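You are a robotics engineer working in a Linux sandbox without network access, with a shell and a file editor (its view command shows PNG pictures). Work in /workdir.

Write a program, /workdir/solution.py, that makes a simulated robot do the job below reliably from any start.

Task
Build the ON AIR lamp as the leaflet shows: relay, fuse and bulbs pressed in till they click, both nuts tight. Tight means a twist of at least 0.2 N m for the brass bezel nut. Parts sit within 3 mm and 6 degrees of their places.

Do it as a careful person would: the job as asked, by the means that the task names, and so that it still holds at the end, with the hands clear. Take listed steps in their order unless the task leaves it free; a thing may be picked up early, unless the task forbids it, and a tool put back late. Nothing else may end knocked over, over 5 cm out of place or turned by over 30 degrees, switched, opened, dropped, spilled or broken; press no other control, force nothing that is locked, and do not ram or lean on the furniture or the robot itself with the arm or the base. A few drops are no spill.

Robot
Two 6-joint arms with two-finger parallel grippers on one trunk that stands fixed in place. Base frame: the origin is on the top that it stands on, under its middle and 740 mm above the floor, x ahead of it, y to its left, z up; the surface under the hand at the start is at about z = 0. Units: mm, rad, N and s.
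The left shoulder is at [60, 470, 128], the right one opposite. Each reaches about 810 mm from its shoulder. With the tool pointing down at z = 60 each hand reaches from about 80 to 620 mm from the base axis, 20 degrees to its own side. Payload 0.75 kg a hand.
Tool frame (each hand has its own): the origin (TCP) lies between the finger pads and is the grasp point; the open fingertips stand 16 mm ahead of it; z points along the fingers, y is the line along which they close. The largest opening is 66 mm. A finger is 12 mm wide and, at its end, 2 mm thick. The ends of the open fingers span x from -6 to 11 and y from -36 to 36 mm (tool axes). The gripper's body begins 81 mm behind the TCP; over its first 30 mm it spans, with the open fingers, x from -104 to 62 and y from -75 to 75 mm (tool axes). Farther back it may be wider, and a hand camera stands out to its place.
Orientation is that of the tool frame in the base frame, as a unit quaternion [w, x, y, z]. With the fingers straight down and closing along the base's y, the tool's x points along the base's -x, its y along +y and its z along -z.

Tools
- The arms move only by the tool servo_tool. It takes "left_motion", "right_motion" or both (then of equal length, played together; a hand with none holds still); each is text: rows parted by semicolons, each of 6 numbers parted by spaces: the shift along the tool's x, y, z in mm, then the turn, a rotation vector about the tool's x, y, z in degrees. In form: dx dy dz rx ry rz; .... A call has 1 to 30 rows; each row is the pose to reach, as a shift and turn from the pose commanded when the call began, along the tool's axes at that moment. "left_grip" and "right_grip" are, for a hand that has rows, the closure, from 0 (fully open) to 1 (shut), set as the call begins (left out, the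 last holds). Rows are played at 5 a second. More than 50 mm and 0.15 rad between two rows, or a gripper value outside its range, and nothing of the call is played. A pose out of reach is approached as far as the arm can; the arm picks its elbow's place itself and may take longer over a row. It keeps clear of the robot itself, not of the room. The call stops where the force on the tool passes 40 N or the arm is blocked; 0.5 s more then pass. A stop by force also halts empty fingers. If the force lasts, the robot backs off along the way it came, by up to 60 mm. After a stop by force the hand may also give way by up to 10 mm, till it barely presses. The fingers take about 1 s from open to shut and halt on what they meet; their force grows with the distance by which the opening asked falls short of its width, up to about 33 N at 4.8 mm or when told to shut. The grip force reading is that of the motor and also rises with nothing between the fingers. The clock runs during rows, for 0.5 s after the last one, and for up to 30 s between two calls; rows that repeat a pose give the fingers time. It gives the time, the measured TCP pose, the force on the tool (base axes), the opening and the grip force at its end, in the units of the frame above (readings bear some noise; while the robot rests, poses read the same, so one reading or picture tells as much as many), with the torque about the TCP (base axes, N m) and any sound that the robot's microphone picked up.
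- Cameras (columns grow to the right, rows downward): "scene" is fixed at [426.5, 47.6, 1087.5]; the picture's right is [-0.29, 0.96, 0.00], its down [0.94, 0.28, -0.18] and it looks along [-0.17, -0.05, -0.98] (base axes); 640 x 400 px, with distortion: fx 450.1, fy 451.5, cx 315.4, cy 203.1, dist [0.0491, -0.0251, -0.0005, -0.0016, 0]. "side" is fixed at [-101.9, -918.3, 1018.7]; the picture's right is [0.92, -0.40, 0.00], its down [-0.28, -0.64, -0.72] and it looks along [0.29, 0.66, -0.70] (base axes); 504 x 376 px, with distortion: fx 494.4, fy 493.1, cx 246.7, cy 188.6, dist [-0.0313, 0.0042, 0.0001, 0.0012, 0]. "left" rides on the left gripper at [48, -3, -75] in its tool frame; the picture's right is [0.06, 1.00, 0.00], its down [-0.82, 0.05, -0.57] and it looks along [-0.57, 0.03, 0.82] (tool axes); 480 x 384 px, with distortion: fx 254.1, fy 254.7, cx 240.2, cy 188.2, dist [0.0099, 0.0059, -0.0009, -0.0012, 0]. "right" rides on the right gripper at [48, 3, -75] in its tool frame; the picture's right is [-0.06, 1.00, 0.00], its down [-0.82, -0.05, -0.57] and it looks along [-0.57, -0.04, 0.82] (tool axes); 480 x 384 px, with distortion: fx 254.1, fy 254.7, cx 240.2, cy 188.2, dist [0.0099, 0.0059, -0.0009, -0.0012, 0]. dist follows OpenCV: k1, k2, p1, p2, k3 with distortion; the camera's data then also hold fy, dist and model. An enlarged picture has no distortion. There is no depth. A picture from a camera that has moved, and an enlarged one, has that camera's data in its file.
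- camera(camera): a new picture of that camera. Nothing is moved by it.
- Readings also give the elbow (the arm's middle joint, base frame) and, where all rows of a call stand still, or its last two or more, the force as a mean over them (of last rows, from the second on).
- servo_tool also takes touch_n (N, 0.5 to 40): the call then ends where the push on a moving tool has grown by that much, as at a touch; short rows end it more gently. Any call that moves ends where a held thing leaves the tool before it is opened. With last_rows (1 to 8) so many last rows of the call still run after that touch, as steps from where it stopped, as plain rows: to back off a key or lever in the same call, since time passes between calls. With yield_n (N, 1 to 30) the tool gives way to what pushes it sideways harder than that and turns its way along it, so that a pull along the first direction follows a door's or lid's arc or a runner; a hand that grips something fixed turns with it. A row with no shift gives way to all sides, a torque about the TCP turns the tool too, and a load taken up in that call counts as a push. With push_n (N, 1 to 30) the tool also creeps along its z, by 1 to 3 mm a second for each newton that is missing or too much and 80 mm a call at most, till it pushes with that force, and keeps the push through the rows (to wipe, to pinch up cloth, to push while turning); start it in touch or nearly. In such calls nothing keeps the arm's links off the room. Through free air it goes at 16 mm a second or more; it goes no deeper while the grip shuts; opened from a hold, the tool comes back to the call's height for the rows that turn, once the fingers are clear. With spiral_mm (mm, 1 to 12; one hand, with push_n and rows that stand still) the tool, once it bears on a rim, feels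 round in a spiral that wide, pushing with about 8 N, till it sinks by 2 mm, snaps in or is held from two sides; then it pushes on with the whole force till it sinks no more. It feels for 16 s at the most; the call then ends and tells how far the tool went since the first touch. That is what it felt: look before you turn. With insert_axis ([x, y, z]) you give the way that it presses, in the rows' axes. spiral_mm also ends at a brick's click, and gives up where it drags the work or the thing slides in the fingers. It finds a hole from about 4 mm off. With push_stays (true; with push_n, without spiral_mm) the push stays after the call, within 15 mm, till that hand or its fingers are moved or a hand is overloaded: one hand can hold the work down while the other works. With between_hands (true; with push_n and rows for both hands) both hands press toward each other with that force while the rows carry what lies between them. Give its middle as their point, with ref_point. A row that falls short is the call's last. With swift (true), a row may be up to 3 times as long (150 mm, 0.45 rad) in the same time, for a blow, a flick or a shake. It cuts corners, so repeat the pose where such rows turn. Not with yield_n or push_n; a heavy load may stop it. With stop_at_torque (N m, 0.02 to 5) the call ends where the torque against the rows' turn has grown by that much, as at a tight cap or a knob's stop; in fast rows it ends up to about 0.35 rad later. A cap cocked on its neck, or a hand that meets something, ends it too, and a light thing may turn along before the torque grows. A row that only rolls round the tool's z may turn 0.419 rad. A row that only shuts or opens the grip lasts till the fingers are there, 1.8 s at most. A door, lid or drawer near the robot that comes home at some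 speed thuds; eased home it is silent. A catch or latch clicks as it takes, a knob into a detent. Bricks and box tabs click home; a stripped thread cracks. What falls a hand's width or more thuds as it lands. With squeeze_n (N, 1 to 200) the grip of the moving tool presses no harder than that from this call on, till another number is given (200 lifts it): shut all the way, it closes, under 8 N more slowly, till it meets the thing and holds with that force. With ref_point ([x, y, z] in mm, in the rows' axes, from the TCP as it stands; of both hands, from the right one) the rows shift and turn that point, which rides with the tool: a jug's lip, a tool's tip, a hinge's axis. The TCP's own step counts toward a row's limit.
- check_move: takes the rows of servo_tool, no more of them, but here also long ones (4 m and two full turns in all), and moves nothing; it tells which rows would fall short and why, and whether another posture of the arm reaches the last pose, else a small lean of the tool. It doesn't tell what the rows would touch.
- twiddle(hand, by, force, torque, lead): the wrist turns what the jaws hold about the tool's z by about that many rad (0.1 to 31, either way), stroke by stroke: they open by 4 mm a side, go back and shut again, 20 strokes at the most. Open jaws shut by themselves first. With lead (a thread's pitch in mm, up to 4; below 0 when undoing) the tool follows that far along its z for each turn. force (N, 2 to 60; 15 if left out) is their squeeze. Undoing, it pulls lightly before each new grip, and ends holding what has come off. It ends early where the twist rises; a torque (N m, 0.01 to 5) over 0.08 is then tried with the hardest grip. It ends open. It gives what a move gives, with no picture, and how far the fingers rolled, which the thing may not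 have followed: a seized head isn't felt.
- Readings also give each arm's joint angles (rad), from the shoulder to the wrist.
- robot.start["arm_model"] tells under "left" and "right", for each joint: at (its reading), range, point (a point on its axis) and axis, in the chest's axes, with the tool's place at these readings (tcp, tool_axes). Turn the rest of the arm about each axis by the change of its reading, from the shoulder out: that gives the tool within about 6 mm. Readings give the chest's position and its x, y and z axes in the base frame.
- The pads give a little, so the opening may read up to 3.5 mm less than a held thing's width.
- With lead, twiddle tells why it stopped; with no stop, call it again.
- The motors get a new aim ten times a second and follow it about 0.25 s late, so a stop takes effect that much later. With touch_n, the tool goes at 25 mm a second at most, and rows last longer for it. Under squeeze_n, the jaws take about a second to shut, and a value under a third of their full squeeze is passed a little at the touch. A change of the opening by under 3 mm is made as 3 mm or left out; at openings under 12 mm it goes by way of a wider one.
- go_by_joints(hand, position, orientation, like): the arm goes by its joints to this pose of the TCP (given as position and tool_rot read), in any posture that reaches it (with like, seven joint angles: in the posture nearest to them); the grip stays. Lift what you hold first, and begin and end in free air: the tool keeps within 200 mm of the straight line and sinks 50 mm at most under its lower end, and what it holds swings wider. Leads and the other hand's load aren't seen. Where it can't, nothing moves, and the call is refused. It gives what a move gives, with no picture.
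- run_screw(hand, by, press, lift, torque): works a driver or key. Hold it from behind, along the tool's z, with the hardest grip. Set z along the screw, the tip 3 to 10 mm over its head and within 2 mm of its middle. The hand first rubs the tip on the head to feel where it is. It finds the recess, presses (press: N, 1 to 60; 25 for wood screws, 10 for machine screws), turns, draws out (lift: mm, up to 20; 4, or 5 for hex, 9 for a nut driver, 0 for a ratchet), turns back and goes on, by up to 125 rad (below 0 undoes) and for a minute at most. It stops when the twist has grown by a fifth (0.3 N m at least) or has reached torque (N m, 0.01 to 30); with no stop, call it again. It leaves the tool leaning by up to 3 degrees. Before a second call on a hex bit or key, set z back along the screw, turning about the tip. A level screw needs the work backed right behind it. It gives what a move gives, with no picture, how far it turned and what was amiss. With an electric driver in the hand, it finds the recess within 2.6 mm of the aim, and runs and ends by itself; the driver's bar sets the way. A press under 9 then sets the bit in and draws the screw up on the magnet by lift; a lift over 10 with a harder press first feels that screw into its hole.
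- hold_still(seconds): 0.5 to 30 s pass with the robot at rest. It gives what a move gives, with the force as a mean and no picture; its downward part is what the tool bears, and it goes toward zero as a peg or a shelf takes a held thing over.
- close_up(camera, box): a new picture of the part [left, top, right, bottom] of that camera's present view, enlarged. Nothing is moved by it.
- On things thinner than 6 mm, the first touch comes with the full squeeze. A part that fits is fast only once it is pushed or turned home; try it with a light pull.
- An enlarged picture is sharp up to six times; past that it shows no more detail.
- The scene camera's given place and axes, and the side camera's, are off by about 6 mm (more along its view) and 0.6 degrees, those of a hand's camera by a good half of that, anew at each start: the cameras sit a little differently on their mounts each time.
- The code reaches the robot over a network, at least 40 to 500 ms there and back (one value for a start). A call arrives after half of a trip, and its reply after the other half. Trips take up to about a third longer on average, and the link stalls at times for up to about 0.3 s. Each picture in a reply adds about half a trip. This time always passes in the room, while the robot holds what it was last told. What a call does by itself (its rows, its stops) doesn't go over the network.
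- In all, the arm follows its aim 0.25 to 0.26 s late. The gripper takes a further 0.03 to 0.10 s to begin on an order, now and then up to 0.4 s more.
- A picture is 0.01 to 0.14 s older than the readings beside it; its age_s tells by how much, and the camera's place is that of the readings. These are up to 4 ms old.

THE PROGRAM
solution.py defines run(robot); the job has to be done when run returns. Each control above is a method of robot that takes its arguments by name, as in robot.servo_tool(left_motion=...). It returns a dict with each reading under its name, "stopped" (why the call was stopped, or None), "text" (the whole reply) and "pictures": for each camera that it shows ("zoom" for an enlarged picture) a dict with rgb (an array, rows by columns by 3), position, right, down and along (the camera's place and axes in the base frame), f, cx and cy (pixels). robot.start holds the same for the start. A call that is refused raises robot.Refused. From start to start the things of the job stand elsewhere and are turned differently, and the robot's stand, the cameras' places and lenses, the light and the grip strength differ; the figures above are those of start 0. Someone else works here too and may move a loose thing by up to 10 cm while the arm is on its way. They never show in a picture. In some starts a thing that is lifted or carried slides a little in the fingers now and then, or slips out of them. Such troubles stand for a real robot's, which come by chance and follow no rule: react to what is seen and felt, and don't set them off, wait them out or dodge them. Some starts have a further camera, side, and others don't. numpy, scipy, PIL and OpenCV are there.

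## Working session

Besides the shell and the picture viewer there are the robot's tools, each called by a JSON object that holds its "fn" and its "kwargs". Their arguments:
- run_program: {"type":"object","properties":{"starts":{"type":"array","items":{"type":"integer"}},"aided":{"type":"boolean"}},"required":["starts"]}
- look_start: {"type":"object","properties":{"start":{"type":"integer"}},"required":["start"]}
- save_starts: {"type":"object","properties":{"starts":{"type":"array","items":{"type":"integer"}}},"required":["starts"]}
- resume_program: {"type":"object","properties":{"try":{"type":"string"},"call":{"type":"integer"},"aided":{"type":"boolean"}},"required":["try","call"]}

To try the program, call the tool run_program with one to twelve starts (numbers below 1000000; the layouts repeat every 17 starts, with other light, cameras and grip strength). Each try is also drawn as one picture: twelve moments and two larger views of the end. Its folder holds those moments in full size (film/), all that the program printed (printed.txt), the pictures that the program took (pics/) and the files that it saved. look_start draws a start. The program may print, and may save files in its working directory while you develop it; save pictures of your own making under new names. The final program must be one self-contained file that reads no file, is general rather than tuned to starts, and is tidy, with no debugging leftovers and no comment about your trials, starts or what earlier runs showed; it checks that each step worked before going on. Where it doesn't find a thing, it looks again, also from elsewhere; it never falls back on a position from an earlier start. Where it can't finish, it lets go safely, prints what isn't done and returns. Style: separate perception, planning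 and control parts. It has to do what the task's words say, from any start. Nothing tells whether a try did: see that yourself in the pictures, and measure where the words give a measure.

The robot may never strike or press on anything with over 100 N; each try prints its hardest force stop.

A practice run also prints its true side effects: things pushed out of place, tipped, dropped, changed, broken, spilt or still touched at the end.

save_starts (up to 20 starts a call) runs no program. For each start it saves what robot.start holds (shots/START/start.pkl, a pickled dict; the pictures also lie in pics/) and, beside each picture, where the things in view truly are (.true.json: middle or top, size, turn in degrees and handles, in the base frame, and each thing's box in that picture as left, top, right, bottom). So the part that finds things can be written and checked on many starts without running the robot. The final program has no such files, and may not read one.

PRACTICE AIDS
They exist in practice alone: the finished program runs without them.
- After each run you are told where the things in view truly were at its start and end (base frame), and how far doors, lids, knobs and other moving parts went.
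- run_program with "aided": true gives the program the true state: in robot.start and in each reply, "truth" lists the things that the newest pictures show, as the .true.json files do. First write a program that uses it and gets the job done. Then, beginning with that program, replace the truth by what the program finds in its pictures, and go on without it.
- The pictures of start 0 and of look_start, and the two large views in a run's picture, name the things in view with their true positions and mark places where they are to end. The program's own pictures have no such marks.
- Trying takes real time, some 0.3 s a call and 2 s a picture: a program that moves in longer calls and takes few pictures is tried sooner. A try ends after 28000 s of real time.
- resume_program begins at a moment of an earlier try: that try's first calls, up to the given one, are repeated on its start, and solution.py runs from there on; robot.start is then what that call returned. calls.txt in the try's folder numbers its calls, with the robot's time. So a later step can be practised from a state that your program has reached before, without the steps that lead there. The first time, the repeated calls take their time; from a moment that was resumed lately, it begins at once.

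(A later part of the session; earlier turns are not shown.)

```bash
cd /workdir; cat src/g_plan.py
```

```text
# ======================================================================================
# Planning, part 1: the hand, the room around it, and ways through that room.
# ======================================================================================

WIDEST, FINGERTIP, PAD_MIDDLE = 66.0, 16.3, 2.0
FINGER = ((FINGERTIP, -3, 8, 2.8), (0, -6, 12.5, 8.7), (-46, -12, 28, 22), (-82, -15, 28, 22))  # z, x, x, thickness
PALM = (Shape().block((-18, 30), (-76, 76), (-108, -79)).block((25, 64), (-26, 26), (-112, -69))
        .block((-124, -30), (-26, 26), (-146, -96)).block((-38, 38), (-42, 42), (-235, -108)))
FLOOR = Shape().block((-400, 500), (-900, 900), (-50, 0)).block(
    *[(c - h, c + h) for c, h in zip(MAT_CENTRE, MAT_HALF)], (-10, MAT_TOP))
LEAFLET = Shape().solid([(x, y, z) for y in (-218, 218) for x, z in ((257, 0), (407, 262), (430, 0))])
OUTSKIRTS = Shape().block((-60, 220), (470, 700), (0, 105)).block((-60, 220), (-700, -470), (0, 105))


@functools.lru_cache(None)
def fingers(opening, grown=0.0):
    """Both fingers at an opening, as a kind of thing in the tool frame."""
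    shape = Shape()
    for side in (1, -1):
        shape.solid([(x, side * (opening / 2 + y), z + grown) for z, x0, x1, thickness in FINGER
                     for x in (x0 - grown, x1 + grown) for y in (-grown, thickness + grown)])
    return Kind("fingers", shape, 1, 0.0)


class Room:
    """Obstacles, given as (shape, pose) pairs."""

    def __init__(self, placed):
        self.planes, bounds = [], []
        for shape, T in placed:
            for corners, planes in zip(shape.corners, shape.planes):
                normals = planes[:, :3] @ T[:3, :3].T
                self.planes.append((normals.T, planes[:, 3] - normals @ T[:3, 3]))
                bounds.append([apply(T, corners).min(0), apply(T, corners).max(0)])
        self.low, self.high = np.array(bounds).transpose(1, 0, 2)
        self.points = np.vstack([apply(T, shape.cloud) for shape, T in placed])

    def clearance(self, shape, T, enough=10.0):
        """The least distance between a shape at this pose and the obstacles, if it is under enough."""
        points, least = apply(T, shape.cloud), enough
        low, high = points.min(0) - enough, points.max(0) + enough
        close = np.flatnonzero(((self.low < high) & (self.high > low)).all(1))
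        for k in close:
            inside = points[((points > self.low[k] - enough) & (points < self.high[k] + enough)).all(1)]
            if len(inside):
                least = min(least, (inside @ self.planes[k][0] + self.planes[k][1]).max(1).min())
        if len(close) and least > 0:
            inside = self.points[((self.points > low) & (self.points < high)).all(1)]
            if len(inside):
                least = min(least, shape.clearance(apply(inverse(T), inside)).min())
        return least


GROUND, CLUTTER = Room([(FLOOR, np.eye(4))]), Room([(OUTSKIRTS, np.eye(4))])


def posture(arm, T):
    """The joint angles for a tool pose and a cost for how awkward they are; infinite if out of reach."""
    q = arm.calibration.joints(T)
    if q is None or (np.abs(q - arm.chain.limits.mean(1)) > np.diff(arm.chain.limits)[:, 0] / 2 - 0.07).any():
        return None, np.inf
    stretch = np.linalg.norm(T[:3, 3] - arm.chain.lengths[2] * T[:3, 2] - arm.shoulder)
    roll, bend, twist = np.degrees(np.abs(q[3:]))
    if stretch > 588 or bend < 14 or roll > 140:
        return None, np.inf
    return q, (max(stretch - 500, 0) / 90) ** 2 + (max(35 - bend, 0) / 25) ** 2 + 0.3 * (roll / 90) ** 2 \
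        + 0.2 * (twist / 170) ** 4


class Space:
    """Where the hands may go among these things."""

    def __init__(self, arms, things):
        self.arms, self.things = arms, things
        robot = Shape().lathe([(60, 0), (60, 900)], arms[0].calibration.base[:2, 3], sides=12)
        for arm in arms:
            robot.lathe([(108, 0), (108, 210)], arm.shoulder[:2], sides=16)
        self.room = Room([(thing.shape, thing.T) for thing in things] + [(LEAFLET, np.eye(4)), (robot, np.eye(4))])

    def palm_cost(self, T):
        clearance = min(self.room.clearance(PALM, T, 16), GROUND.clearance(PALM, T, 16))
        return np.inf if clearance < 5 else (16 - clearance) / 25 + 1.5 * (CLUTTER.clearance(PALM, T, 1) < 0)

    def free(self, T, opening, held=None, margin=5.0):
        """Whether the hand, and a part held at a pose in the tool frame, keep clear of everything."""
        bodies = [(fingers(round(opening)).shape, T), (PALM, T)] + ([(held.shape, T @ held.T)] if held else [])
        return all(room.clearance(shape, at, margin) >= margin for shape, at in bodies for room in (GROUND, self.room))

    def raised(self, arm, T, height):
        """Joint angles with the tool that much higher, and drawn in or out as far as its reach needs."""
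        inward = unit((arm.shoulder - T[:3, 3]) * (1, 1, 0))
        for pull in (0, 15, 30, -30, 60, -60, 100):
            q, _ = posture(arm, shift(*(height * UP + pull * inward)) @ T)
            if q is not None:
                return [q]
        return []

    def way(self, arm, q, held=None):
        """Joint angles through which the arm gets to q without touching anything, or None."""
        start, goal = arm.tool, arm.calibration.tool(q)
        least = [next((m for m in (20.0, 10.0, 4.0, 1.0) if self.free(T, arm.width, held, m + 1)), -20.0)
                 for T in (start, goal)]
        middle = [np.r_[(arm.q[0] + q[0]) / 2, np.radians([-5, 75, 0, 95]), (arm.q[5] + q[5]) / 2]]
        ways = [[]] + [self.raised(arm, start, max(z - start[2, 3], 0)) + via
                       + self.raised(arm, goal, max(z - goal[2, 3], 0))
                       for z, via in ((110, []), (150, []), (200, []), (260, []), (200, middle), (280, middle))]
        for way in ways:
            stops = [arm.q] + way + [q]
            if all(self.free(T, arm.width, held, min([12.0] + [
                    max(m, 0.25 * np.linalg.norm(difference(T, end)[:3]) + min(m, 0))
                    for m, end in zip(least, (start, goal))]))
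                   for a, b in zip(stops, stops[1:]) for T in poses_between(arm, a, b)):
                return way + [q]
        return None

    def viewpoint(self, arm, target, distance, cost_of_view):
        """Joint angles at which the hand's camera looks at a point; the cost is given by the camera's pose."""
        seat, options = arm.calibration.seat(), []
        for yaw, lean in itertools.product(range(0, 360, 20), (-35, -15, 0, 15)):
            camera = turn(z=yaw) @ turn(y=180 + lean) @ pose(rotation=seat[:3, :3])
            camera[:3, 3] = target - distance * camera[:3, 2]
            q, cost = posture(arm, camera @ inverse(seat))
            if q is not None:
                options.append((cost + cost_of_view(camera, q), q, camera))
        for _, q, camera in sorted(options, key=lambda option: option[0]):
            T, rim = camera @ inverse(seat), ring(8, 0, sides=4) + target
            blocked = any(thing.shape.hides(apply(inverse(thing.T), camera[:3, 3]), apply(inverse(thing.T), rim)).sum() > 2
                          for thing in self.things if thing.shape.clearance(apply(inverse(thing.T), [target]))[0] > 1)
            if not blocked and self.free(T, WIDEST, margin=12) and CLUTTER.clearance(PALM, T, 1) > 0:
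                return q
        return None


def poses_between(arm, a, b):
    """Tool poses, about a finger's width apart, as the joints turn evenly from a to b."""
    count = int(np.abs(b - a) @ (500, 500, 400, 200, 200, 120) / 30) + 1
    return (arm.calibration.tool(a + (b - a) * k / count) for k in range(1, count + 1))


# ======================================================================================
# Planning, part 2: how to hold a part, and in which legs to bring it to its place.
# ======================================================================================

class Hold:
    """A way to hold a part: the tool's pose in the part's frame, and the width between the pads."""

    def __init__(self, G, width, lean, cost):
        self.G, self.width, self.lean, self.cost = G, width, lean, cost


def side_holds(width, spins, half, low, high, floor, heights, leans, centre=0.0):
    """Holds on two opposite faces, or lines, that span +- half across the part and low to high along it.

    The fingertips stay above floor. Each inner list is one hold at ever smaller depths in the fingers.
    """
    face = np.array(list(itertools.product(np.linspace(-1, 1, 13) * min(half, 12), [0], np.linspace(low, high, 21))))
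    tips = [(x, 0, FINGERTIP) for x in FINGER[0][1:3]]
    for spin, height, lean, flip in itertools.product(spins, heights, leans, (0, 180)):
        depths, middle = [], PAD_MIDDLE if lean or half else 0.0
        for depth in (0, 4, 7, 9, 10.5, 12, 13.5, 15):
            G = shift(z=height) @ turn(y=180 + lean) @ turn(z=flip) @ shift(-middle, 0, -depth)
            x, _, z = apply(inverse(G), face).T
            touch = np.c_[x, z][(z < FINGERTIP - 0.5) & (z > -8) & (np.abs(x - PAD_MIDDLE) < 5 + 0.2 * (FINGERTIP - z))]
            spread = np.sqrt(touch.var(0).sum()) if len(touch) > 3 else 0.0
            if apply(G, tips)[:, 2].min() >= floor and spread > 1.2:
                depths.append(Hold(shift(y=centre) @ turn(z=spin) @ G, width, lean, 2.5 / spread + 0.02 * depth))
        yield sorted(depths, key=lambda hold: hold.cost)


def end_holds(length):
    """Holds on the two ends of a part that lies too close to something for any other."""
    for spin, side in itertools.product((0, 90), (90, -90)):
        yield [Hold(shift(z=length / 2) @ turn(z=spin) @ turn(x=side) @ shift(-PAD_MIDDLE, 0, -depth), length, 180, 2.5)
               for depth in (9, 11)]


PIN_LEANS = (0, 20, 35, 45, 55, 65, 90, 115)
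HOLDS = {BULB: [*side_holds(18.1, [0], 0, 21, 31, 10, (24, 26.5, 29), PIN_LEANS), *end_holds(38.7)],
         FUSE: [*side_holds(14.1, [0], 0, 9.5, 27.5, 10.5, (17, 20, 23), PIN_LEANS), *end_holds(28.8)],
         RELAY: [*side_holds(21.6, [0], 8, 9.5, 34.5, 11, (22, 26), PIN_LEANS),
                 *side_holds(16.6, [90], 10.5, 9.5, 34.5, 11, (22, 26), PIN_LEANS), *end_holds(34.8)],
         NUT: [*side_holds(25.2, [0], 0, 4.5, 12.5, 2.4, (8.5,), (0, 20, 35, 50)),
               *side_holds(25.2, [0], 0, 4.5, 12.5, -9, (8.5,), (70, 90, 130))],
         LENS: [*side_holds(41.6, [90, 270], 18, 10, 21, 10.6, (16,), (0, 12, 25)),
                *side_holds(37.6, [0, 180], 20, 10, 21, 10.6, (16,), (0, 12, 25))],
         GRID: [*side_holds(58, [90, 270], 146, 0, 40, 12, (30,), (0, 12, 25))],
         BEZEL: [*side_holds(58, [90, 270], 172, 0, 8, 0.5, (4.5,), (0, 12, 25), centre=4.0)]}
RELEASE_GAP = 2.5


def alike(part, T):
    """The poses in which a part looks just as it does at T."""
    if not part.kind.period:
        level = np.cross(UP, T[:3, 2])
        T = frame(T[:3, 3], T[:3, 2], level if np.linalg.norm(level) > 0.1 else (0, 1, 0))
    period = 360.0 if part.letter in ("A", "R") else part.kind.period or 15.0
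    return [T @ SPINS[int(spin)] for spin in np.arange(0, 360, period)]


SPINS = {spin: turn(z=spin) for spin in range(0, 360, 15)}


class Stance:
    """An arm with a hold on a part that is at a pose."""

    def __init__(self, arm, hold, T, gap, cost):
        self.arm, self.hold, self.T, self.gap, self.cost = arm, hold, T, gap, cost

    @property
    def tool(self):
        return self.T @ self.hold.G

    @property
    def opening(self):
        return min(self.hold.width + 2 * self.gap, WIDEST)


class Planner(Space):
    """Plans for one part among the other things."""

    def __init__(self, arms, things, part):
        super().__init__(arms, [thing for thing in things if thing is not part])
        self.part = part

    def stance(self, arm, hold, poses, gaps, tries=8):
        """The best stance with this hold on the part at one of these poses, or None."""
        options = []
        for T in poses:
            tool = T @ hold.G
            tilt, slope = np.degrees([np.arccos(np.clip(-tool[2, 2], -1, 1)), np.arcsin(min(abs(tool[2, 1]), 1))])
            if tilt < 68 and slope < 33 and GROUND.clearance(fingers(round(hold.width)).shape, tool, 2) > 0.7:
                options.append((posture(arm, tool)[1] + 0.5 * (tilt / 62) ** 4 + (slope / 18) ** 2, T, tool))
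        best = None
        for cost, T, tool in sorted(options, key=lambda option: option[0]):
            if not cost < (best.cost if best else np.inf):
                break
            for gap, toll in gaps:
                shape = fingers(round(min(hold.width + 2 * gap, WIDEST))).shape
                clearance = min(self.room.clearance(shape, shift(*lift * way_out(tool)) @ tool, 3) for lift in (0, 8))
                if clearance > min(0.3 * gap, 1.5) and GROUND.clearance(shape, tool, 2) > 0.5:
                    total = cost + toll + 0.1 * (3 - clearance) + self.palm_cost(tool)
                    if total < (best.cost if best else np.inf):
                        best = Stance(arm, hold, T, gap, total)
                    break
        return best

    def take(self, arm, hold, T):
        return self.stance(arm, hold, alike(self.part, T), ((7, 0.0), (4, 0.15), (2.5, 0.5), (1.5, 1.2)))

    def put(self, arm, hold, T):
        return self.stance(arm, hold, alike(self.part, T), ((RELEASE_GAP, 0.0),))

    def takes(self, T):
        """For each kind of hold, the deepest stance in which the part can be taken at T; the best first."""
        found = [next(filter(None, (self.take(arm, hold, T) for hold in depths)), None)
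                 for arm in self.arms if np.linalg.norm(T[:3, 3] - arm.shoulder) < 760
                 for depths in HOLDS[self.part.kind]]
        return sorted(filter(None, found), key=lambda take: take.cost + take.hold.cost)

    def leg(self, takes, put, bound=np.inf):
        """The best (cost, take, put) under a bound; put(take) gives the stance at the goal."""
        best = (bound, None, None)
        for take in takes:
            if take.cost + take.hold.cost >= best[0]:
                break
            end = put(take)
            if end and take.cost + take.hold.cost + end.cost < best[0]:
                best = (take.cost + take.hold.cost + end.cost, take, end)
        return best

    def stopovers(self, first, goal):
        """For the handiest free spots, the poses in which the first arm may lay the part down on its way."""
        part, spots = self.part, []
        radius = np.linalg.norm(part.shape.cloud - (0, 0, part.kind.middle), axis=1).max()
        plot = Shape().lathe([(radius, 1), (radius, 20)], sides=8)

        def strain(arm, point, easy=430):
            return (max(np.linalg.norm((point - arm.shoulder)[:2]) - easy, 0) / 100) ** 2
        for x, y in itertools.product((-125, -30, 20, 75, 110, 145), range(-360, 361, 30)):
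            spot = np.array([x, y, ground((x, y))])
            if spot[2] <= MAT_TOP and self.room.clearance(plot, shift(*spot), 14) >= 14:
                onward = min(strain(arm, spot) + strain(arm, goal[:3, 3], 430 if part.kind is NUT else 520)
                             for arm in self.arms)
                spots.append((strain(first, spot) + onward + np.linalg.norm(spot - part.middle) / 1000
                              + 0.5 * (spot[2] == 0), tuple(spot)))
        for _, spot in sorted(spots)[:6]:
            yield [shift(*spot) @ shift(z=height) @ turn(z=yaw) @ rest @ shift(z=-part.kind.middle)
                   for rest, height, odds in part.kind.rests if odds == 1
                   for yaw in range(0, 360, 30) if part.kind.period or not yaw or abs(rest[2, 2]) < 0.5]

    def plan(self, goal):
        """The next leg toward the goal as (take, put, whether that is the goal), or None."""
        ends = {}

        def put(take):
            key = (take.arm, take.hold)
            if key not in ends:
                fits = take.hold.lean <= (0 if self.part.kind is NUT else 70)
                ends[key] = self.put(take.arm, take.hold, goal) if fits else None
            return ends[key]
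        takes = self.takes(self.part.T)
        cost, take, end = self.leg(takes, put)
        best, fallback = (cost, take, end, True), None
        for poses in self.stopovers(takes[0].arm, goal) if takes and cost > 5 and self.part.kind not in (GRID, BEZEL) else ():
            for T in poses:
                first = self.leg(takes[:12], lambda take: self.put(take.arm, take.hold, T), best[0] - 2)
                if first[1]:
                    fallback = fallback or first
                    second = self.leg(self.takes(T), put, best[0] - first[0] - 1)
                    if second[1]:
                        best = (first[0] + second[0] + 1, first[1], first[2], False)
                    if best[0] < 6:
                        break
            if not best[3]:
                break
        if not best[1] and fallback:
            best = fallback + (False,)
        self.cost = best[0]  # DEV
        return best[1:] if best[1] else None


def way_out(tool):
    """The direction nearest to straight up in which the open fingers slide off a part."""
    return unit(UP - tool[2, 1] * tool[:3, 1])
```

```bash
cd /workdir; cat src/h_bench.py src/i_skills.py src/z_dev.py
```

```text
# ======================================================================================
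# Perception, part 3: keeping track of the things on the bench.
# ======================================================================================

PARTS = (LENS, RELAY, FUSE, NUT, BULB)
AREA = np.array([[-160, -520], [320, 520]])
DOWN = turn(y=180)
# Where each hand's camera looks to learn the arm: x, y toward its own side, distance, turn and lean.
SURVEY_LOOKS = ((40, 110, 230, 0, 0), (150, 260, 230, -70, 0), (20, 100, 190, 80, 0), (0, 40, 190, 20, -35),
                (160, 280, 210, 30, -20), (100, 60, 210, -100, 10), (10, 110, 180, -30, 25), (0, 120, 170, 160, 0))


class Bench:
    """What the program knows of the things, and the looks by which it learns it."""

    def __init__(self, rig):
        self.rig, self.board = rig, Thing(BOARD, np.eye(4))
        self.things = [self.board, Thing(GRID, shift(110, 0, MAT_TOP)), Thing(BEZEL, shift(RAILS[0][0], 0, MAT_TOP + 8))]
        self.scene = None

    def loose(self, kind):
        return [thing for thing in self.things if thing.kind is kind and not thing.fitted]

    def others(self, part):
        return [thing for thing in self.things if thing is not part]

    def space(self, without=None):
        return Space(self.rig.arms, self.others(without))

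    def travel(self, arm, q, part=None, held=None, **options):
        """Takes the arm to these joint angles on a free way; held is the part in the tool frame."""
        way = self.space(part if held else None).way(arm, q, held)
        if way is None:
            raise Setback("there is no free way for the arm")
        self.rig.swing(arm, way, **options)

    def park(self, arm):
        """Takes the arm to its own side, out of the fixed camera's view and the other arm's way."""
        q = arm.chain.solve(shift(260, 560 * arm.side, 220) @ DOWN)
        if np.abs(q - arm.q).max() > 0.05:
            if self.scene is None:
                self.rig.swing(arm, [q])
            else:
                self.travel(arm, q)

    def survey(self):
        """Finds the board, and every part that is not fitted yet, with the fixed camera."""
        for arm in self.rig.arms:
            self.park(arm)
        whole = View(self.rig.picture("scene"), self.scene)
        if self.scene is None:
            whole.T = inverse(find_board(whole, self.things)) @ whole.given
        points = [(x, y, 15) for x in range(*AREA[:, 0], 30) for y in range(*AREA[:, 1], 30)]
        tiles = [View(self.rig.picture("scene", box), whole.T) for box in tile_boxes(whole, np.array(points), 3)]
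        if self.scene is None:
            self.place_cameras(whole, tiles)
        known = [thing for thing in self.things if thing.fitted or thing.kind not in PARTS]
        for thing in known[1:]:
            if not thing.fitted:
                thing.T = find_frame(thing, whole, tiles, [other for other in known if other is not thing])[0].T
        plan = Plan(tiles, *AREA)
        for view in tiles:
            view.level = plan.level
        self.things = known + find_parts(plan, known, self.missing(known))
        dev_things(self)  # DEV

    @staticmethod
    def missing(things):
        return {kind: kind.count - sum(thing.kind is kind for thing in things) for kind in PARTS}

    def place_cameras(self, whole, tiles):
        """Ties the fixed camera, and through it the robot, to the board."""
        camera, fit = fit_camera(tiles, whole.T, self.things, (), [10, 10, 10, 1, 1, 1], (12, 8, 5, 4), (90, 0, 20))
        camera, fit = fit_camera(tiles, camera, [self.board], self.things[1:], [5, 5, 5, 0.5, 0.5, 0.5], (4, 3, 2), (90, 0, 20))
        if fit.support < 0.5:
            raise Setback("the lamp's base is not in sight")
        self.scene = camera
        for view in tiles + [whole]:
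            view.T = camera
        base = camera @ inverse(whole.given)
        for arm in self.rig.arms:
            arm.calibration.base = shift(*base[:2, 3]) @ turn(z=heading(base[:3, 0]))

    def look(self, arm, part=None, held=None):
        """A view from the hand's camera. What it shows of the board also refines the arm's calibration."""
        self.rig.call("hold_still", seconds=0.5)
        calibration = arm.calibration
        view = View(self.rig.picture(arm.name), calibration.camera(arm.q))
        riding = [Thing(fingers(round(arm.width), 1.5), np.eye(4))] + ([held] if held else [])
        doubt = calibration.doubt(arm.q)
        marks = self.things[:3 if doubt[1] > 0.4 else 1]

        def screens(camera):
            tool = camera @ inverse(calibration.seat())
            return [thing.at(tool @ thing.T) for thing in riding] + [
                thing for thing in self.others(part if held else None) if thing not in marks]
        camera, fit = locate_hand_camera(view, doubt, marks, screens)
        dev_look(self, arm, view, camera, fit)  # DEV
        if fit.support > 0.42 and fit.count > 60:
            calibration.add(arm.q, camera, 4 * fit.covariance)
        view.T = calibration.camera(arm.q)
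        view.screens = [riding[0].at(arm.tool)]
        return view

    def calibrate(self, arm):
        """Learns where the arm truly is, from views of the board in different postures."""
        for x, y, distance, yaw, lean in SURVEY_LOOKS:
            seat = arm.calibration.seat()
            camera = turn(z=yaw * arm.side) @ turn(y=lean) @ DOWN @ pose(rotation=seat[:3, :3])
            tool = shift(*((x, y * arm.side, 20) - distance * camera[:3, 2])) @ camera @ inverse(seat)
            tool[2, 3] = max(tool[2, 3], 130)
            q, _ = posture(arm, tool)
            if q is not None:
                self.rig.swing(arm, [q])
                self.look(arm)
        if len(arm.calibration.sightings) < 4:
            raise Setback(f"the {arm.name} hand's camera does not find the board")
        self.park(arm)

    def view_of(self, arm, part, earlier, distance=165):
        """A view of a part from close by, from another direction than the earlier views."""
        def cost(camera, q):
            apart = min([angle_between(camera[:3, 2], view.T[:3, 2]) for view in earlier] + [50])
            return (50 - apart) / 10 + (angle_between(camera[:3, 2], -UP) / 45) ** 2 + 0.15 * np.abs(q - arm.q).sum()
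        q = self.space().viewpoint(arm, part.middle, distance, cost)
        if q is None:
            raise Setback(f"the {part} cannot be looked at")
        self.travel(arm, q, grip=WIDEST)
        return self.look(arm)

    def examine(self, arm, part):
        """Measures where a loose part lies, from two sides; gives the views."""
        frame_like = part.kind not in PARTS
        views, screens = [], near(self.others(part), part.middle, 250 if frame_like else 70)
        for _ in range(2):
            views.append(self.view_of(arm, part, views, 230 if frame_like else 165))
        starts = [fit_thing(part, [view], screens, (4.0, 4.0, 2.0 if frame_like else 6.0), slide=True)[0] for view in views]
        if not frame_like:
            starts += [recognise(part.kind, part.middle, view, screens)[0] for view in views]
        options = []
        for start in [part] + [start for start in starts if start and start.letter == part.letter]:
            for doubt in ((3.0, 3.0, 2.0 if frame_like else 10.0), (1.5, 1.5, 1.0 if frame_like else 6.0)):
                start, fit = fit_thing(start, views, screens, doubt)
            options.append((np.mean([judge(start, fit, view, screens) for view in views]), start))
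        score, found = max(options, key=lambda option: option[0])
        dev_fit("examine", part, found, score, views, screens)  # DEV
        if score < 0.55:
            raise Setback(f"the {part} is not where it was seen")
        part.T = found.T
        return views

    def in_hand(self, arm, part, held):
        """The held part's pose in the tool frame, measured anew."""
        view = self.look(arm, part, held)
        start, options = held.at(arm.tool @ held.T), []
        for doubt, slide in (((0.6, 0.6, 0.6, 0.7, 1.5, 0.7), False), ((4.0, 1.0, 4.0, 1.5, 15.0, 1.5), True)):
            found, fit = fit_thing(start, [view], [], doubt, slide, arm.tool[:3, :3])
            options.append((fit.support - 0.4 * slide, found))
        score, found = max(options, key=lambda option: option[0])
        dev_fit("in hand %.2f/%.2f" % (options[0][0], options[1][0] + 0.4), start, found, score, [view], [], arm.tool)  # DEV
        if score < 0.4:
            raise Setback(f"the {part} is not in the fingers as it was taken")
        return held.at(inverse(arm.tool) @ found.T)


# ======================================================================================
# Control, part 3: taking, laying down, pressing in and screwing on.
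# ======================================================================================

def along(direction, distance, T):
    return shift(*distance * direction) @ T


class Worker:
    """Carries out the legs that the planner gives."""

    def __init__(self, bench):
        self.bench, self.rig = bench, bench.rig

    def planner(self, part):
        return Planner(self.rig.arms, self.bench.things, part)

    def plan(self, part, goal):
        leg = self.planner(part).plan(goal)
        if leg is None:
            raise Setback(f"the {part} cannot be taken where it lies")
        dev_plan(part, leg)  # DEV
        return leg

    def employ(self, arm):
        for other in self.rig.arms:
            if other is not arm:
                self.bench.park(other)

    def hover(self, arm, tool, height, part=None, held=None, **options):
        """Brings the tool to about this height over a pose."""
        for q in self.bench.space().raised(arm, tool, height):
            return self.bench.travel(arm, q, part, held, **options)
        raise Setback("a pose is out of reach")

    def rise(self, arm, height, direction=UP, **options):
        """Draws the tool straight away, then on as far as the arm reaches."""
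        start = arm.tool
        path = [arm.joints(along(direction, step, start)) for step in (4, 10, 18) if step < height]
        self.rig.follow({arm: path + self.bench.space().raised(arm, along(direction - UP, 18, start), height)},
                        free=False, **options)

    def take(self, part, take, views):
        """Closes the fingers on a part and lifts it; gives the part in the tool frame."""
        arm, bench, rig = take.arm, self.bench, self.rig
        self.hover(arm, take.tool, 45, grip=WIDEST)
        view, screens = bench.look(arm), near(bench.others(part), part.middle, 250)
        seen, fit = fit_thing(part.at(take.T), [view] + views, screens, (1.0, 1.0, 2.0))
        _, last = fit_thing(seen, [view], screens, (0.3, 0.3, 0.5))
        dev_fit("hover", part.at(take.T), seen, judge(seen, last, view, screens), [view], screens)  # DEV
        if last.count > 30 and judge(seen, last, view, screens) < 0.4:
            raise Setback(f"the {part} has moved")
        tool = seen.T @ take.hold.G
        rig.glide({arm: along(way_out(tool), 20, tool)}, grip=take.opening)
        rig.settle({arm: along(way_out(tool), 20, tool)}, 1.2 if take.gap > 3 else 0.6, (0, 0, 12))
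        rig.glide({arm: tool}, stride=6, free=False)
        rig.settle({arm: tool}, 0.7, (0, 0, 12), (1, 1, 1, 0.3, 0.3, 0.3), tries=4)
        held = part.at(inverse(arm.tool) @ seen.T)
        dev_note("at grasp", to_vector(inverse(tool) @ arm.tool), "opening", arm.width, take.opening)  # DEV
        held.T[1, 3] += (inverse(take.hold.G) - held.T)[1] @ (0, 0, part.kind.middle, 1)
        rig.grip(arm, 0)
        dev_note("closed", arm.width, take.hold.width)  # DEV
        if not -5 < arm.width - take.hold.width < 2.5:
            raise Setback(f"the fingers missed the {part}")
        self.rise(arm, 45, way_out(tool))
        return bench.in_hand(arm, part, held)

    def present(self, arm, part, held, hold, goal, height):
        """Carries the held part to this height over its goal; gives the part in hand and the tool's goal."""
        put = self.planner(part).put(arm, Hold(inverse(held.T), hold.width, hold.lean, 0.0), goal)
        if put is None:
            raise Setback(f"the {part} cannot be put down as it is held")
        self.hover(arm, put.tool, height, part, held)
        held = self.bench.in_hand(arm, part, held)
        return held, put.T @ inverse(held.T)

    def release(self, arm, hold):
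        self.rig.grip(arm, min(hold.width + 2 * RELEASE_GAP, WIDEST))
        self.rise(arm, 45, way_out(arm.tool))

    def lay_down(self, arm, part, held, hold, goal):
        held, tool = self.present(arm, part, held, hold, goal, 35)
        self.rig.glide({arm: along(UP, 3, tool)}, stride=10)
        self.rig.glide({arm: along(UP, -0.5, tool)}, free=False)
        part.T = arm.tool @ held.T
        self.release(arm, hold)

    def dip(self, arm, held, tool, entry, depth, tolerance=0.35):
        """Lines the held part up just over its entry height, then lowers it by the shoulder joint alone,
        since every joint that turns adds its scatter. Tells how far below the entry it got."""
        q = arm.joints(along(UP, entry, tool))
        tip, step = held.T[:3, 3], np.eye(6)[1] * 1e-3
        step = step / (apply(arm.calibration.tool(q), tip) - apply(arm.calibration.tool(q + step), tip))[2]
        start = arm.calibration.tool(q - 2.8 * step)
        turns = (0.3, 0.3, 0.2) if held.kind in PARTS else (1.2, 0.5, 2.8)
        self.rig.glide({arm: along(UP, 1.5, start)}, stride=6)
        left = self.rig.settle({arm: start}, tolerance, tip, (1, 1, 0.4) + turns)
        dev_note("lined up", left, SETTLES[-1][0], to_vector(inverse(start @ held.T) @ arm.tool @ held.T))  # DEV
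        if depth:
            way = (arm.tool @ held.T)[2, 3] - (tool @ held.T)[2, 3] - entry + depth
            self.rig.follow({arm: [arm.q + share * way * step for share in (0.25, 0.5, 0.75, 1)]}, free=False)
        return (tool @ held.T)[2, 3] + entry - (arm.tool @ held.T)[2, 3]

    def heard_click(self):
        return any(word in line for line in self.rig.reply["text"].splitlines() if "heard" in line
                   for word in ("snap", "click"))

    def press_in(self, arm, part, held, hold, goal):
        """Feels a bulb, the fuse or the relay into its socket and presses on it; tells whether it clicked."""
        entry = BASE_TOP - goal[2, 3]
        held, tool = self.present(arm, part, held, hold, goal, entry + 16)
        sunk = self.dip(arm, held, tool, entry, 3.5)
        dev_note('sunk', sunk, (arm.tool @ held.T)[:3, 3] - goal[:3, 3], arm.force)  # DEV
        self.rig.play({arm: [arm.aim] * 3}, spiral_mm=3, push_n=22, insert_axis=[float(v) for v in -arm.tool[2, :3]])
        clicked, part.T = self.heard_click(), arm.tool @ held.T
        dev_note("pressed", part.T[:3, 3] - goal[:3, 3], np.degrees(part.T[:2, 2]))  # DEV
        self.release(arm, hold)
        self.rig.resume(arm)
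        part.T = goal
        return clicked

    def set_in(self, arm, part, held, hold, goal):
        """Lowers the grid, a lens or the bezel onto its seat."""
        entry = FLANGE_BOTTOM if part.kind is LENS else STUD_TOP - goal[2, 3]
        held, tool = self.present(arm, part, held, hold, goal, entry + 18)
        sunk = self.dip(arm, held, tool, entry, 6, 0.45)
        dev_note("sunk", sunk, arm.force)  # DEV
        self.rig.glide({arm: along(UP, -1.5, tool)}, stride=4, free=False)
        dev_note("seated", to_vector(inverse(goal) @ arm.tool @ held.T), arm.force)  # DEV
        held = self.bench.in_hand(arm, part, held)
        part.T = arm.tool @ held.T
        dev_note("seen", to_vector(inverse(goal) @ part.T))  # DEV
        self.release(arm, hold)

    def bring(self, part, goal):
        """Brings a part to its seat, by way of a free spot where one hold or one arm cannot do it."""
        for _ in range(4):
            arm = self.plan(part, goal)[0].arm
            self.employ(arm)
            views = self.bench.examine(arm, part)
            take, put, last = self.plan(part, goal)
            arm = take.arm
            self.employ(arm)
            held = self.take(part, take, views)
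            if last:
                return arm, part, held, take.hold, goal
            self.lay_down(arm, part, held, take.hold, put.T)
        raise Setback(f"the {part} could not be laid out for its last leg")
DEVSTATE = dict(n=0, save=True)  # DEV
def dev_note(*a):  # DEV
    print("     ", *[np.round(x, 2) if isinstance(x, (float, np.ndarray)) else x for x in a])  # DEV
def dev_things(bench):  # DEV
    print("   survey:", " ".join(f"{t.letter or t.kind.name[:2]}{t.middle[:2].round().astype(int)}".replace(" ", ",") for t in bench.things[1:] if not t.fitted))  # DEV
def dev_look(bench, arm, view, camera, fit):  # DEV
    e = difference(camera @ inverse(arm.calibration.seat()), arm.tool)  # DEV
    DEVSTATE["look"] = "cal %.1f/%.2f(%.2f,%d)" % (np.linalg.norm(e[:3]), np.linalg.norm(e[3:]), fit.support, fit.count)  # DEV
    if len(arm.calibration.sightings) < 8: print("      ", DEVSTATE["look"], end="")  # DEV
def dev_plan(part, leg):  # DEV
    take, put, last = leg  # DEV
    print(f"   plan {part}: {take.arm.name} lean {take.hold.lean}{'B' if put.tool[2, 0] < 0 else 'A'} w{take.hold.width} gap {take.gap} G{to_vector(inverse(take.hold.G))[:3].round(1)} cost {take.cost:.1f}+{take.hold.cost:.1f}+{put.cost:.1f}", "" if last else f"stopover {put.T[:3, 3].round()}")  # DEV
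def dev_fit(label, before, found, score, views, screens, axes=np.eye(4)):  # DEV
    d = axes[:3, :3].T @ (found.middle - before.middle); r = axes[:3, :3].T @ (np.degrees(np.cross(before.T[:3, 2], found.T[:3, 2])) if not found.kind.period else difference(found.T, before.T)[3:])  # DEV
    DEVSTATE["n"] += 1  # DEV
    print(f"      #{DEVSTATE['n']} {label} {found} score {score:.2f} moved {d.round(1)} {r.round(1)} {DEVSTATE.get('look')}".replace("  ", " "))  # DEV
    ims = []  # DEV
    import pickle, copy; vs = [copy.copy(v) for v in views]  # DEV
    for v in vs: v.tone = None; v._maps = {}; v.screens = [(t.shape.corners, t.T) for t in v.screens]  # DEV
    pickle.dump((label, found.kind.name, found.letter, before.T, found.T, vs, axes), open(f"fit{DEVSTATE['n']:03d}.pkl", "wb"))  # DEV
    for v in views:  # DEV
        big = found.kind not in PARTS; k = 1.2 if big else 3  # DEV
        im = cv2.resize(v.rgb, None, fx=k, fy=k, interpolation=cv2.INTER_CUBIC)[:, :, ::-1].copy()  # DEV
        for u, w in (Trace(*entries(v, v.T, [found], v.screens + screens)[0], spacing=3).pixels + 0.5) * k - 0.5:  # DEV
            cv2.circle(im, (int(round(u * 16)), int(round(w * 16))), 12, (255, 0, 255), -1, cv2.LINE_AA, 4)  # DEV
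        if not big:  # DEV
            u, w = np.clip(v.project(found.middle)[0], 0, v.size).astype(int) * k  # DEV
            im = cv2.copyMakeBorder(im, 240, 240, 240, 240, 0)[w:w + 480, u:u + 480]  # DEV
        ims.append(im)  # DEV
    for j, im in enumerate(ims): cv2.imwrite(f"fit{DEVSTATE['n']:03d}{'abcd'[j]}.jpg", im)  # DEV
```

```bash
cd /workdir; cat dev/core.py dev/harness.py dev/job1.py dev/show.sh dev/mont.py dev/plan1.py; cat solution.py; ls runs; ls runs/021_start1 | head -80
```

```text
import sys,glob,pickle,os,time; sys.path.insert(0,'/workdir/dev')
for _f in sorted(glob.glob('/workdir/src/*.py')): exec(compile(open(_f).read(),_f,'exec'))
np.set_printoptions(precision=2,suppress=True,linewidth=170)
def draw(entries,scale=1,gamma=False):
    out={}
    for e in entries:
        v=e[0]; rgb=(np.sqrt(v.rgb/255.)*255).astype(np.uint8) if gamma else v.rgb
        im=out.setdefault(id(v),cv2.resize(rgb,None,fx=scale,fy=scale,interpolation=cv2.INTER_CUBIC))
        t=Trace(*e,spacing=6/scale)
        for u,w in (t.pixels+0.5)*scale-0.5:
            cv2.circle(im,(int(round(u*16)),int(round(w*16))),10,(255,0,255),-1,cv2.LINE_AA,4)
    return [np.ascontiguousarray(i[:,:,::-1]) for i in out.values()]
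from mont import mont
from core import *
import core
KINDS={k.name:k for k in (BOARD,GRID,BEZEL,BULB,FUSE,RELAY,NUT,LENS)}
class Counter:
    def __init__(s,robot,n=0): s._r=robot; s.n=n; s.start=robot.start; s.Refused=robot.Refused; s.truth=None
    def __getattr__(s,name):
        f=getattr(s._r,name)
        def g(**k):
            s.n+=1; r=f(**k)
            if r.get('truth'): s.truth=r['truth']['things'] if isinstance(r['truth'],dict) else r['truth']
            return r
        return g
def pack(t): return None if t is None else (t.kind.name,t.T,t.letter,t.fitted)
def unpack(p):
    if p is None: return None
    t=Thing(KINDS[p[0]],p[1],p[2]); t.fitted=p[3]; return t
def checkpoint(bench,label,**extra):
    n=bench.rig.robot.n
    pickle.dump(dict(n=n,arms=bench.rig.arms,things=[pack(t) for t in bench.things],scene=bench.scene,extra=extra),open(f'ck{n:04d}_{label}.pkl','wb'))
    print('   checkpoint',n,label)
def restore(robot,path):
    C=pickle.load(open(glob.glob('/workdir/runs/'+path)[0],'rb'))
    rig=Rig.__new__(Rig); rig.robot=Counter(robot,C['n']); rig.arms=C['arms']
    bench=Bench(rig); bench.things=[unpack(p) for p in C['things']]; bench.board=bench.things[0]; bench.scene=C['scene']
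    return bench,C['extra']
def boot(robot):
    rig=Rig(Counter(robot)); bench=Bench(rig)
    for a in rig.arms: rig.resume(a)
    bench.survey()
    for a in rig.arms: bench.calibrate(a); print()
    checkpoint(bench,'boot')
    return bench
def truth_of(bench,word):
    bench.rig.picture('scene'); o=bench.rig.arms[0].calibration.base[:3,3]; y0=35 if o[1]<0 else -65
    return [(np.array(t['centre'])-[260,y0,0],t['tilt'],t['foot_top_z']) for t in bench.rig.robot.truth if word in t['name']]
from harness import *
STEPS=[(RELAY,None),(FUSE,None),(BULB,-24),(BULB,72),(BULB,-72),(BULB,120),(BULB,-120),(GRID,None)]+[(LENS,l) for l in 'AINRO']+[(BEZEL,None),(NUT,158),(NUT,-158)]
def choose(bench,k):
    kind,y=STEPS[k]; L=bench.loose(kind)
    if kind is LENS: return [t for t in L if t.letter==y][0]
    if y is None: return L[0]
    rest=sorted(v for kk,v in STEPS[k:] if kk is kind)
    return sorted(L,key=lambda t:t.middle[1])[rest.index(y)]
def steps(bench,a,b):
    w=Worker(bench)
    for k in range(a,b):
        part=choose(bench,k); goal=seat_of(part,STEPS[k][1]); print('STEP',k,part,STEPS[k][1])
        args=w.bring(part,goal)
        if part.kind is NUT:
            checkpoint(bench,f'nut{k}',held=pack(args[2]),hold=args[3],arm=args[0].name,k=k); return
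        if part.kind in (RELAY,FUSE,BULB): print('   clicked',w.press_in(*args))
        else: w.set_in(*args)
        part.fitted=True
        checkpoint(bench,f'done{k}')
#!/bin/bash
# compact print of the newest run
d=${1:-$(ls -d /workdir/runs/* | tail -1)}; sed -e 's/\[ \+/[/g; s/  \+/ /g; s/the commanded pose is now the measured one//' $d/printed.txt
import sys,cv2,numpy as np
def mont(files,out,cols,scale=1.0,labels=None):
    ims=[cv2.imread(f) if isinstance(f,str) else f for f in files]
    ims=[cv2.resize(i,None,fx=scale,fy=scale,interpolation=cv2.INTER_AREA if scale<1 else cv2.INTER_CUBIC) for i in ims]
    h=max(i.shape[0] for i in ims); w=max(i.shape[1] for i in ims)
    rows=(len(ims)+cols-1)//cols
    M=np.zeros((rows*h,cols*w,3),np.uint8)
    for k,i in enumerate(ims):
        r,c=divmod(k,cols); M[r*h:r*h+i.shape[0],c*w:c*w+i.shape[1]]=i
        if labels: cv2.putText(M,str(labels[k]),(c*w+4,r*h+16),0,0.5,(0,255,255),1)
    cv2.imwrite(out,M)
if __name__=='__main__':
    out=sys.argv[1]; cols=int(sys.argv[2]); sc=float(sys.argv[3]); fs=sys.argv[4:]
    import os
    mont(fs,out,cols,sc,[os.path.basename(f)[:-4] for f in fs])
from core import *
KINDS={k.name:k for k in (BOARD,GRID,BEZEL,BULB,FUSE,RELAY,NUT,LENS)}
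S=pickle.load(open('/workdir/shots/1/start.pkl','rb'))
def layout(s):
    y0,L=pickle.load(open('/workdir/dev/layouts.pkl','rb'))[s]
    arms=[Arm(n,S) for n in ('left','right')]
    for a in arms: a.calibration.base=shift(-260,-y0,0)
    things=[Thing(KINDS[k],T,l) for k,T,l in L]
    for t in things[1:]:
        c=apply(t.T,t.shape.cloud); z=min(p[2]-ground(p) for p in c[np.argsort(c[:,2])[:40]])
        if t.kind in (GRID,BEZEL): t.T[2,3]=10 if t.kind is GRID else 18
        elif angle_between(t.T[:3,2],UP)>30 or t.kind is not BULB:
            for dz in np.arange(-10,14,0.5):
                if GROUND.clearance(t.shape,shift(z=dz)@t.T,2)>-0.6: t.T=shift(z=dz)@t.T; break
    return arms,things
def order(things):
    of=lambda k:[t for t in things if t.kind is k]
    b=sorted(of(BULB),key=lambda t:-t.middle[1]); n=sorted(of(NUT),key=lambda t:-t.middle[1])
    return [(of(RELAY)[0],None),(of(FUSE)[0],None),(b[2],-24),(b[1],72),(b[0],120),(b[3],-72),(b[4],-120),(of(GRID)[0],None)]+[(t,None) for t in of(LENS)]+[(of(BEZEL)[0],None),(n[0],158),(n[1],-158)]
if __name__=='__main__':
  for s in map(int,sys.argv[1:]):
    arms,things=layout(s); line=[]; t0=time.time()
    for part,y in order(things):
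        goal=seat_of(part,y); txt=part.letter or part.kind.name[:2]
        for k in range(3):
            P=Planner(arms,things,part); r=P.plan(goal)
            if r is None: txt+=':NONE'; break
            take,put,last=r; G=take.hold.G
            txt+=f":{take.arm.name[0]}{take.hold.lean}{'' if not take.hold.lean else 'B' if put.tool[2,0]<0 else 'A'}"+(f"g{take.gap}" if take.gap<4 else '')+(f"({P.cost:.0f})" if P.cost>3.5 else '')
            part.T=put.T
            if last: break
        part.T=goal; line.append(txt)
    print(s,' '.join(line),'%.0fs'%(time.time()-t0),flush=True)
import sys; sys.path.insert(0,'/workdir/dev')
from job1 import *
def run(robot):
    bench,X=restore(robot,'016_start1/ck0069*')
    steps(bench,0,16)
002_start1
003_start11
004_start11
005_start1
005_start13
005_start4
005_start7
006_start1
006_start2
006_start6
007_start14
008_start14
009_start10
010_start10
011_start10
012_start11
012_start9
013_start11
014_start11
014_start9
015_start17
015_start20
015_start22
015_start25
015_start27
015_start29
015_start31
015_start32
015_start33
016_start1
017_start1
018_start1
019_start1
020_start1
021_start1
calls.txt
ck0123_done0.pkl
ck0160_done1.pkl
ck0200_done2.pkl
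ck0234_done3.pkl
ck0268_done4.pkl
ck0301_done5.pkl
ck0330_done6.pkl
ck0362_done7.pkl
ck0394_done8.pkl
ck0437_done9.pkl
ck0471_done10.pkl
ck0504_done11.pkl
ck0534_done12.pkl
ck0571_done13.pkl
film
film.png
fit001.pkl
fit001a.jpg
fit001b.jpg
fit002.pkl
fit002a.jpg
fit003.pkl
fit003a.jpg
fit004.pkl
fit004a.jpg
fit005.pkl
fit005a.jpg
fit005b.jpg
fit006.pkl
fit006a.jpg
fit007.pkl
fit007a.jpg
fit008.pkl
fit008a.jpg
fit009.pkl
fit009a.jpg
fit009b.jpg
fit010.pkl
fit010a.jpg
fit011.pkl
fit011a.jpg
fit012.pkl
fit012a.jpg
fit013.pkl
fit013a.jpg
fit013b.jpg
fit014.pkl
fit014a.jpg
fit015.pkl
fit015a.jpg
fit016.pkl
fit016a.jpg
fit017.pkl
fit017a.jpg
fit017b.jpg
fit018.pkl
fit018a.jpg
fit019.pkl
fit019a.jpg
fit020.pkl
fit020a.jpg
fit021.pkl
fit021a.jpg
fit021b.jpg
fit022.pkl
fit022a.jpg
fit023.pkl
fit023a.jpg
fit024.pkl
fit024a.jpg
fit025.pkl
fit025a.jpg
fit025b.jpg
fit026.pkl
fit026a.jpg
fit027.pkl
fit027a.jpg
fit028.pkl
fit028a.jpg
```

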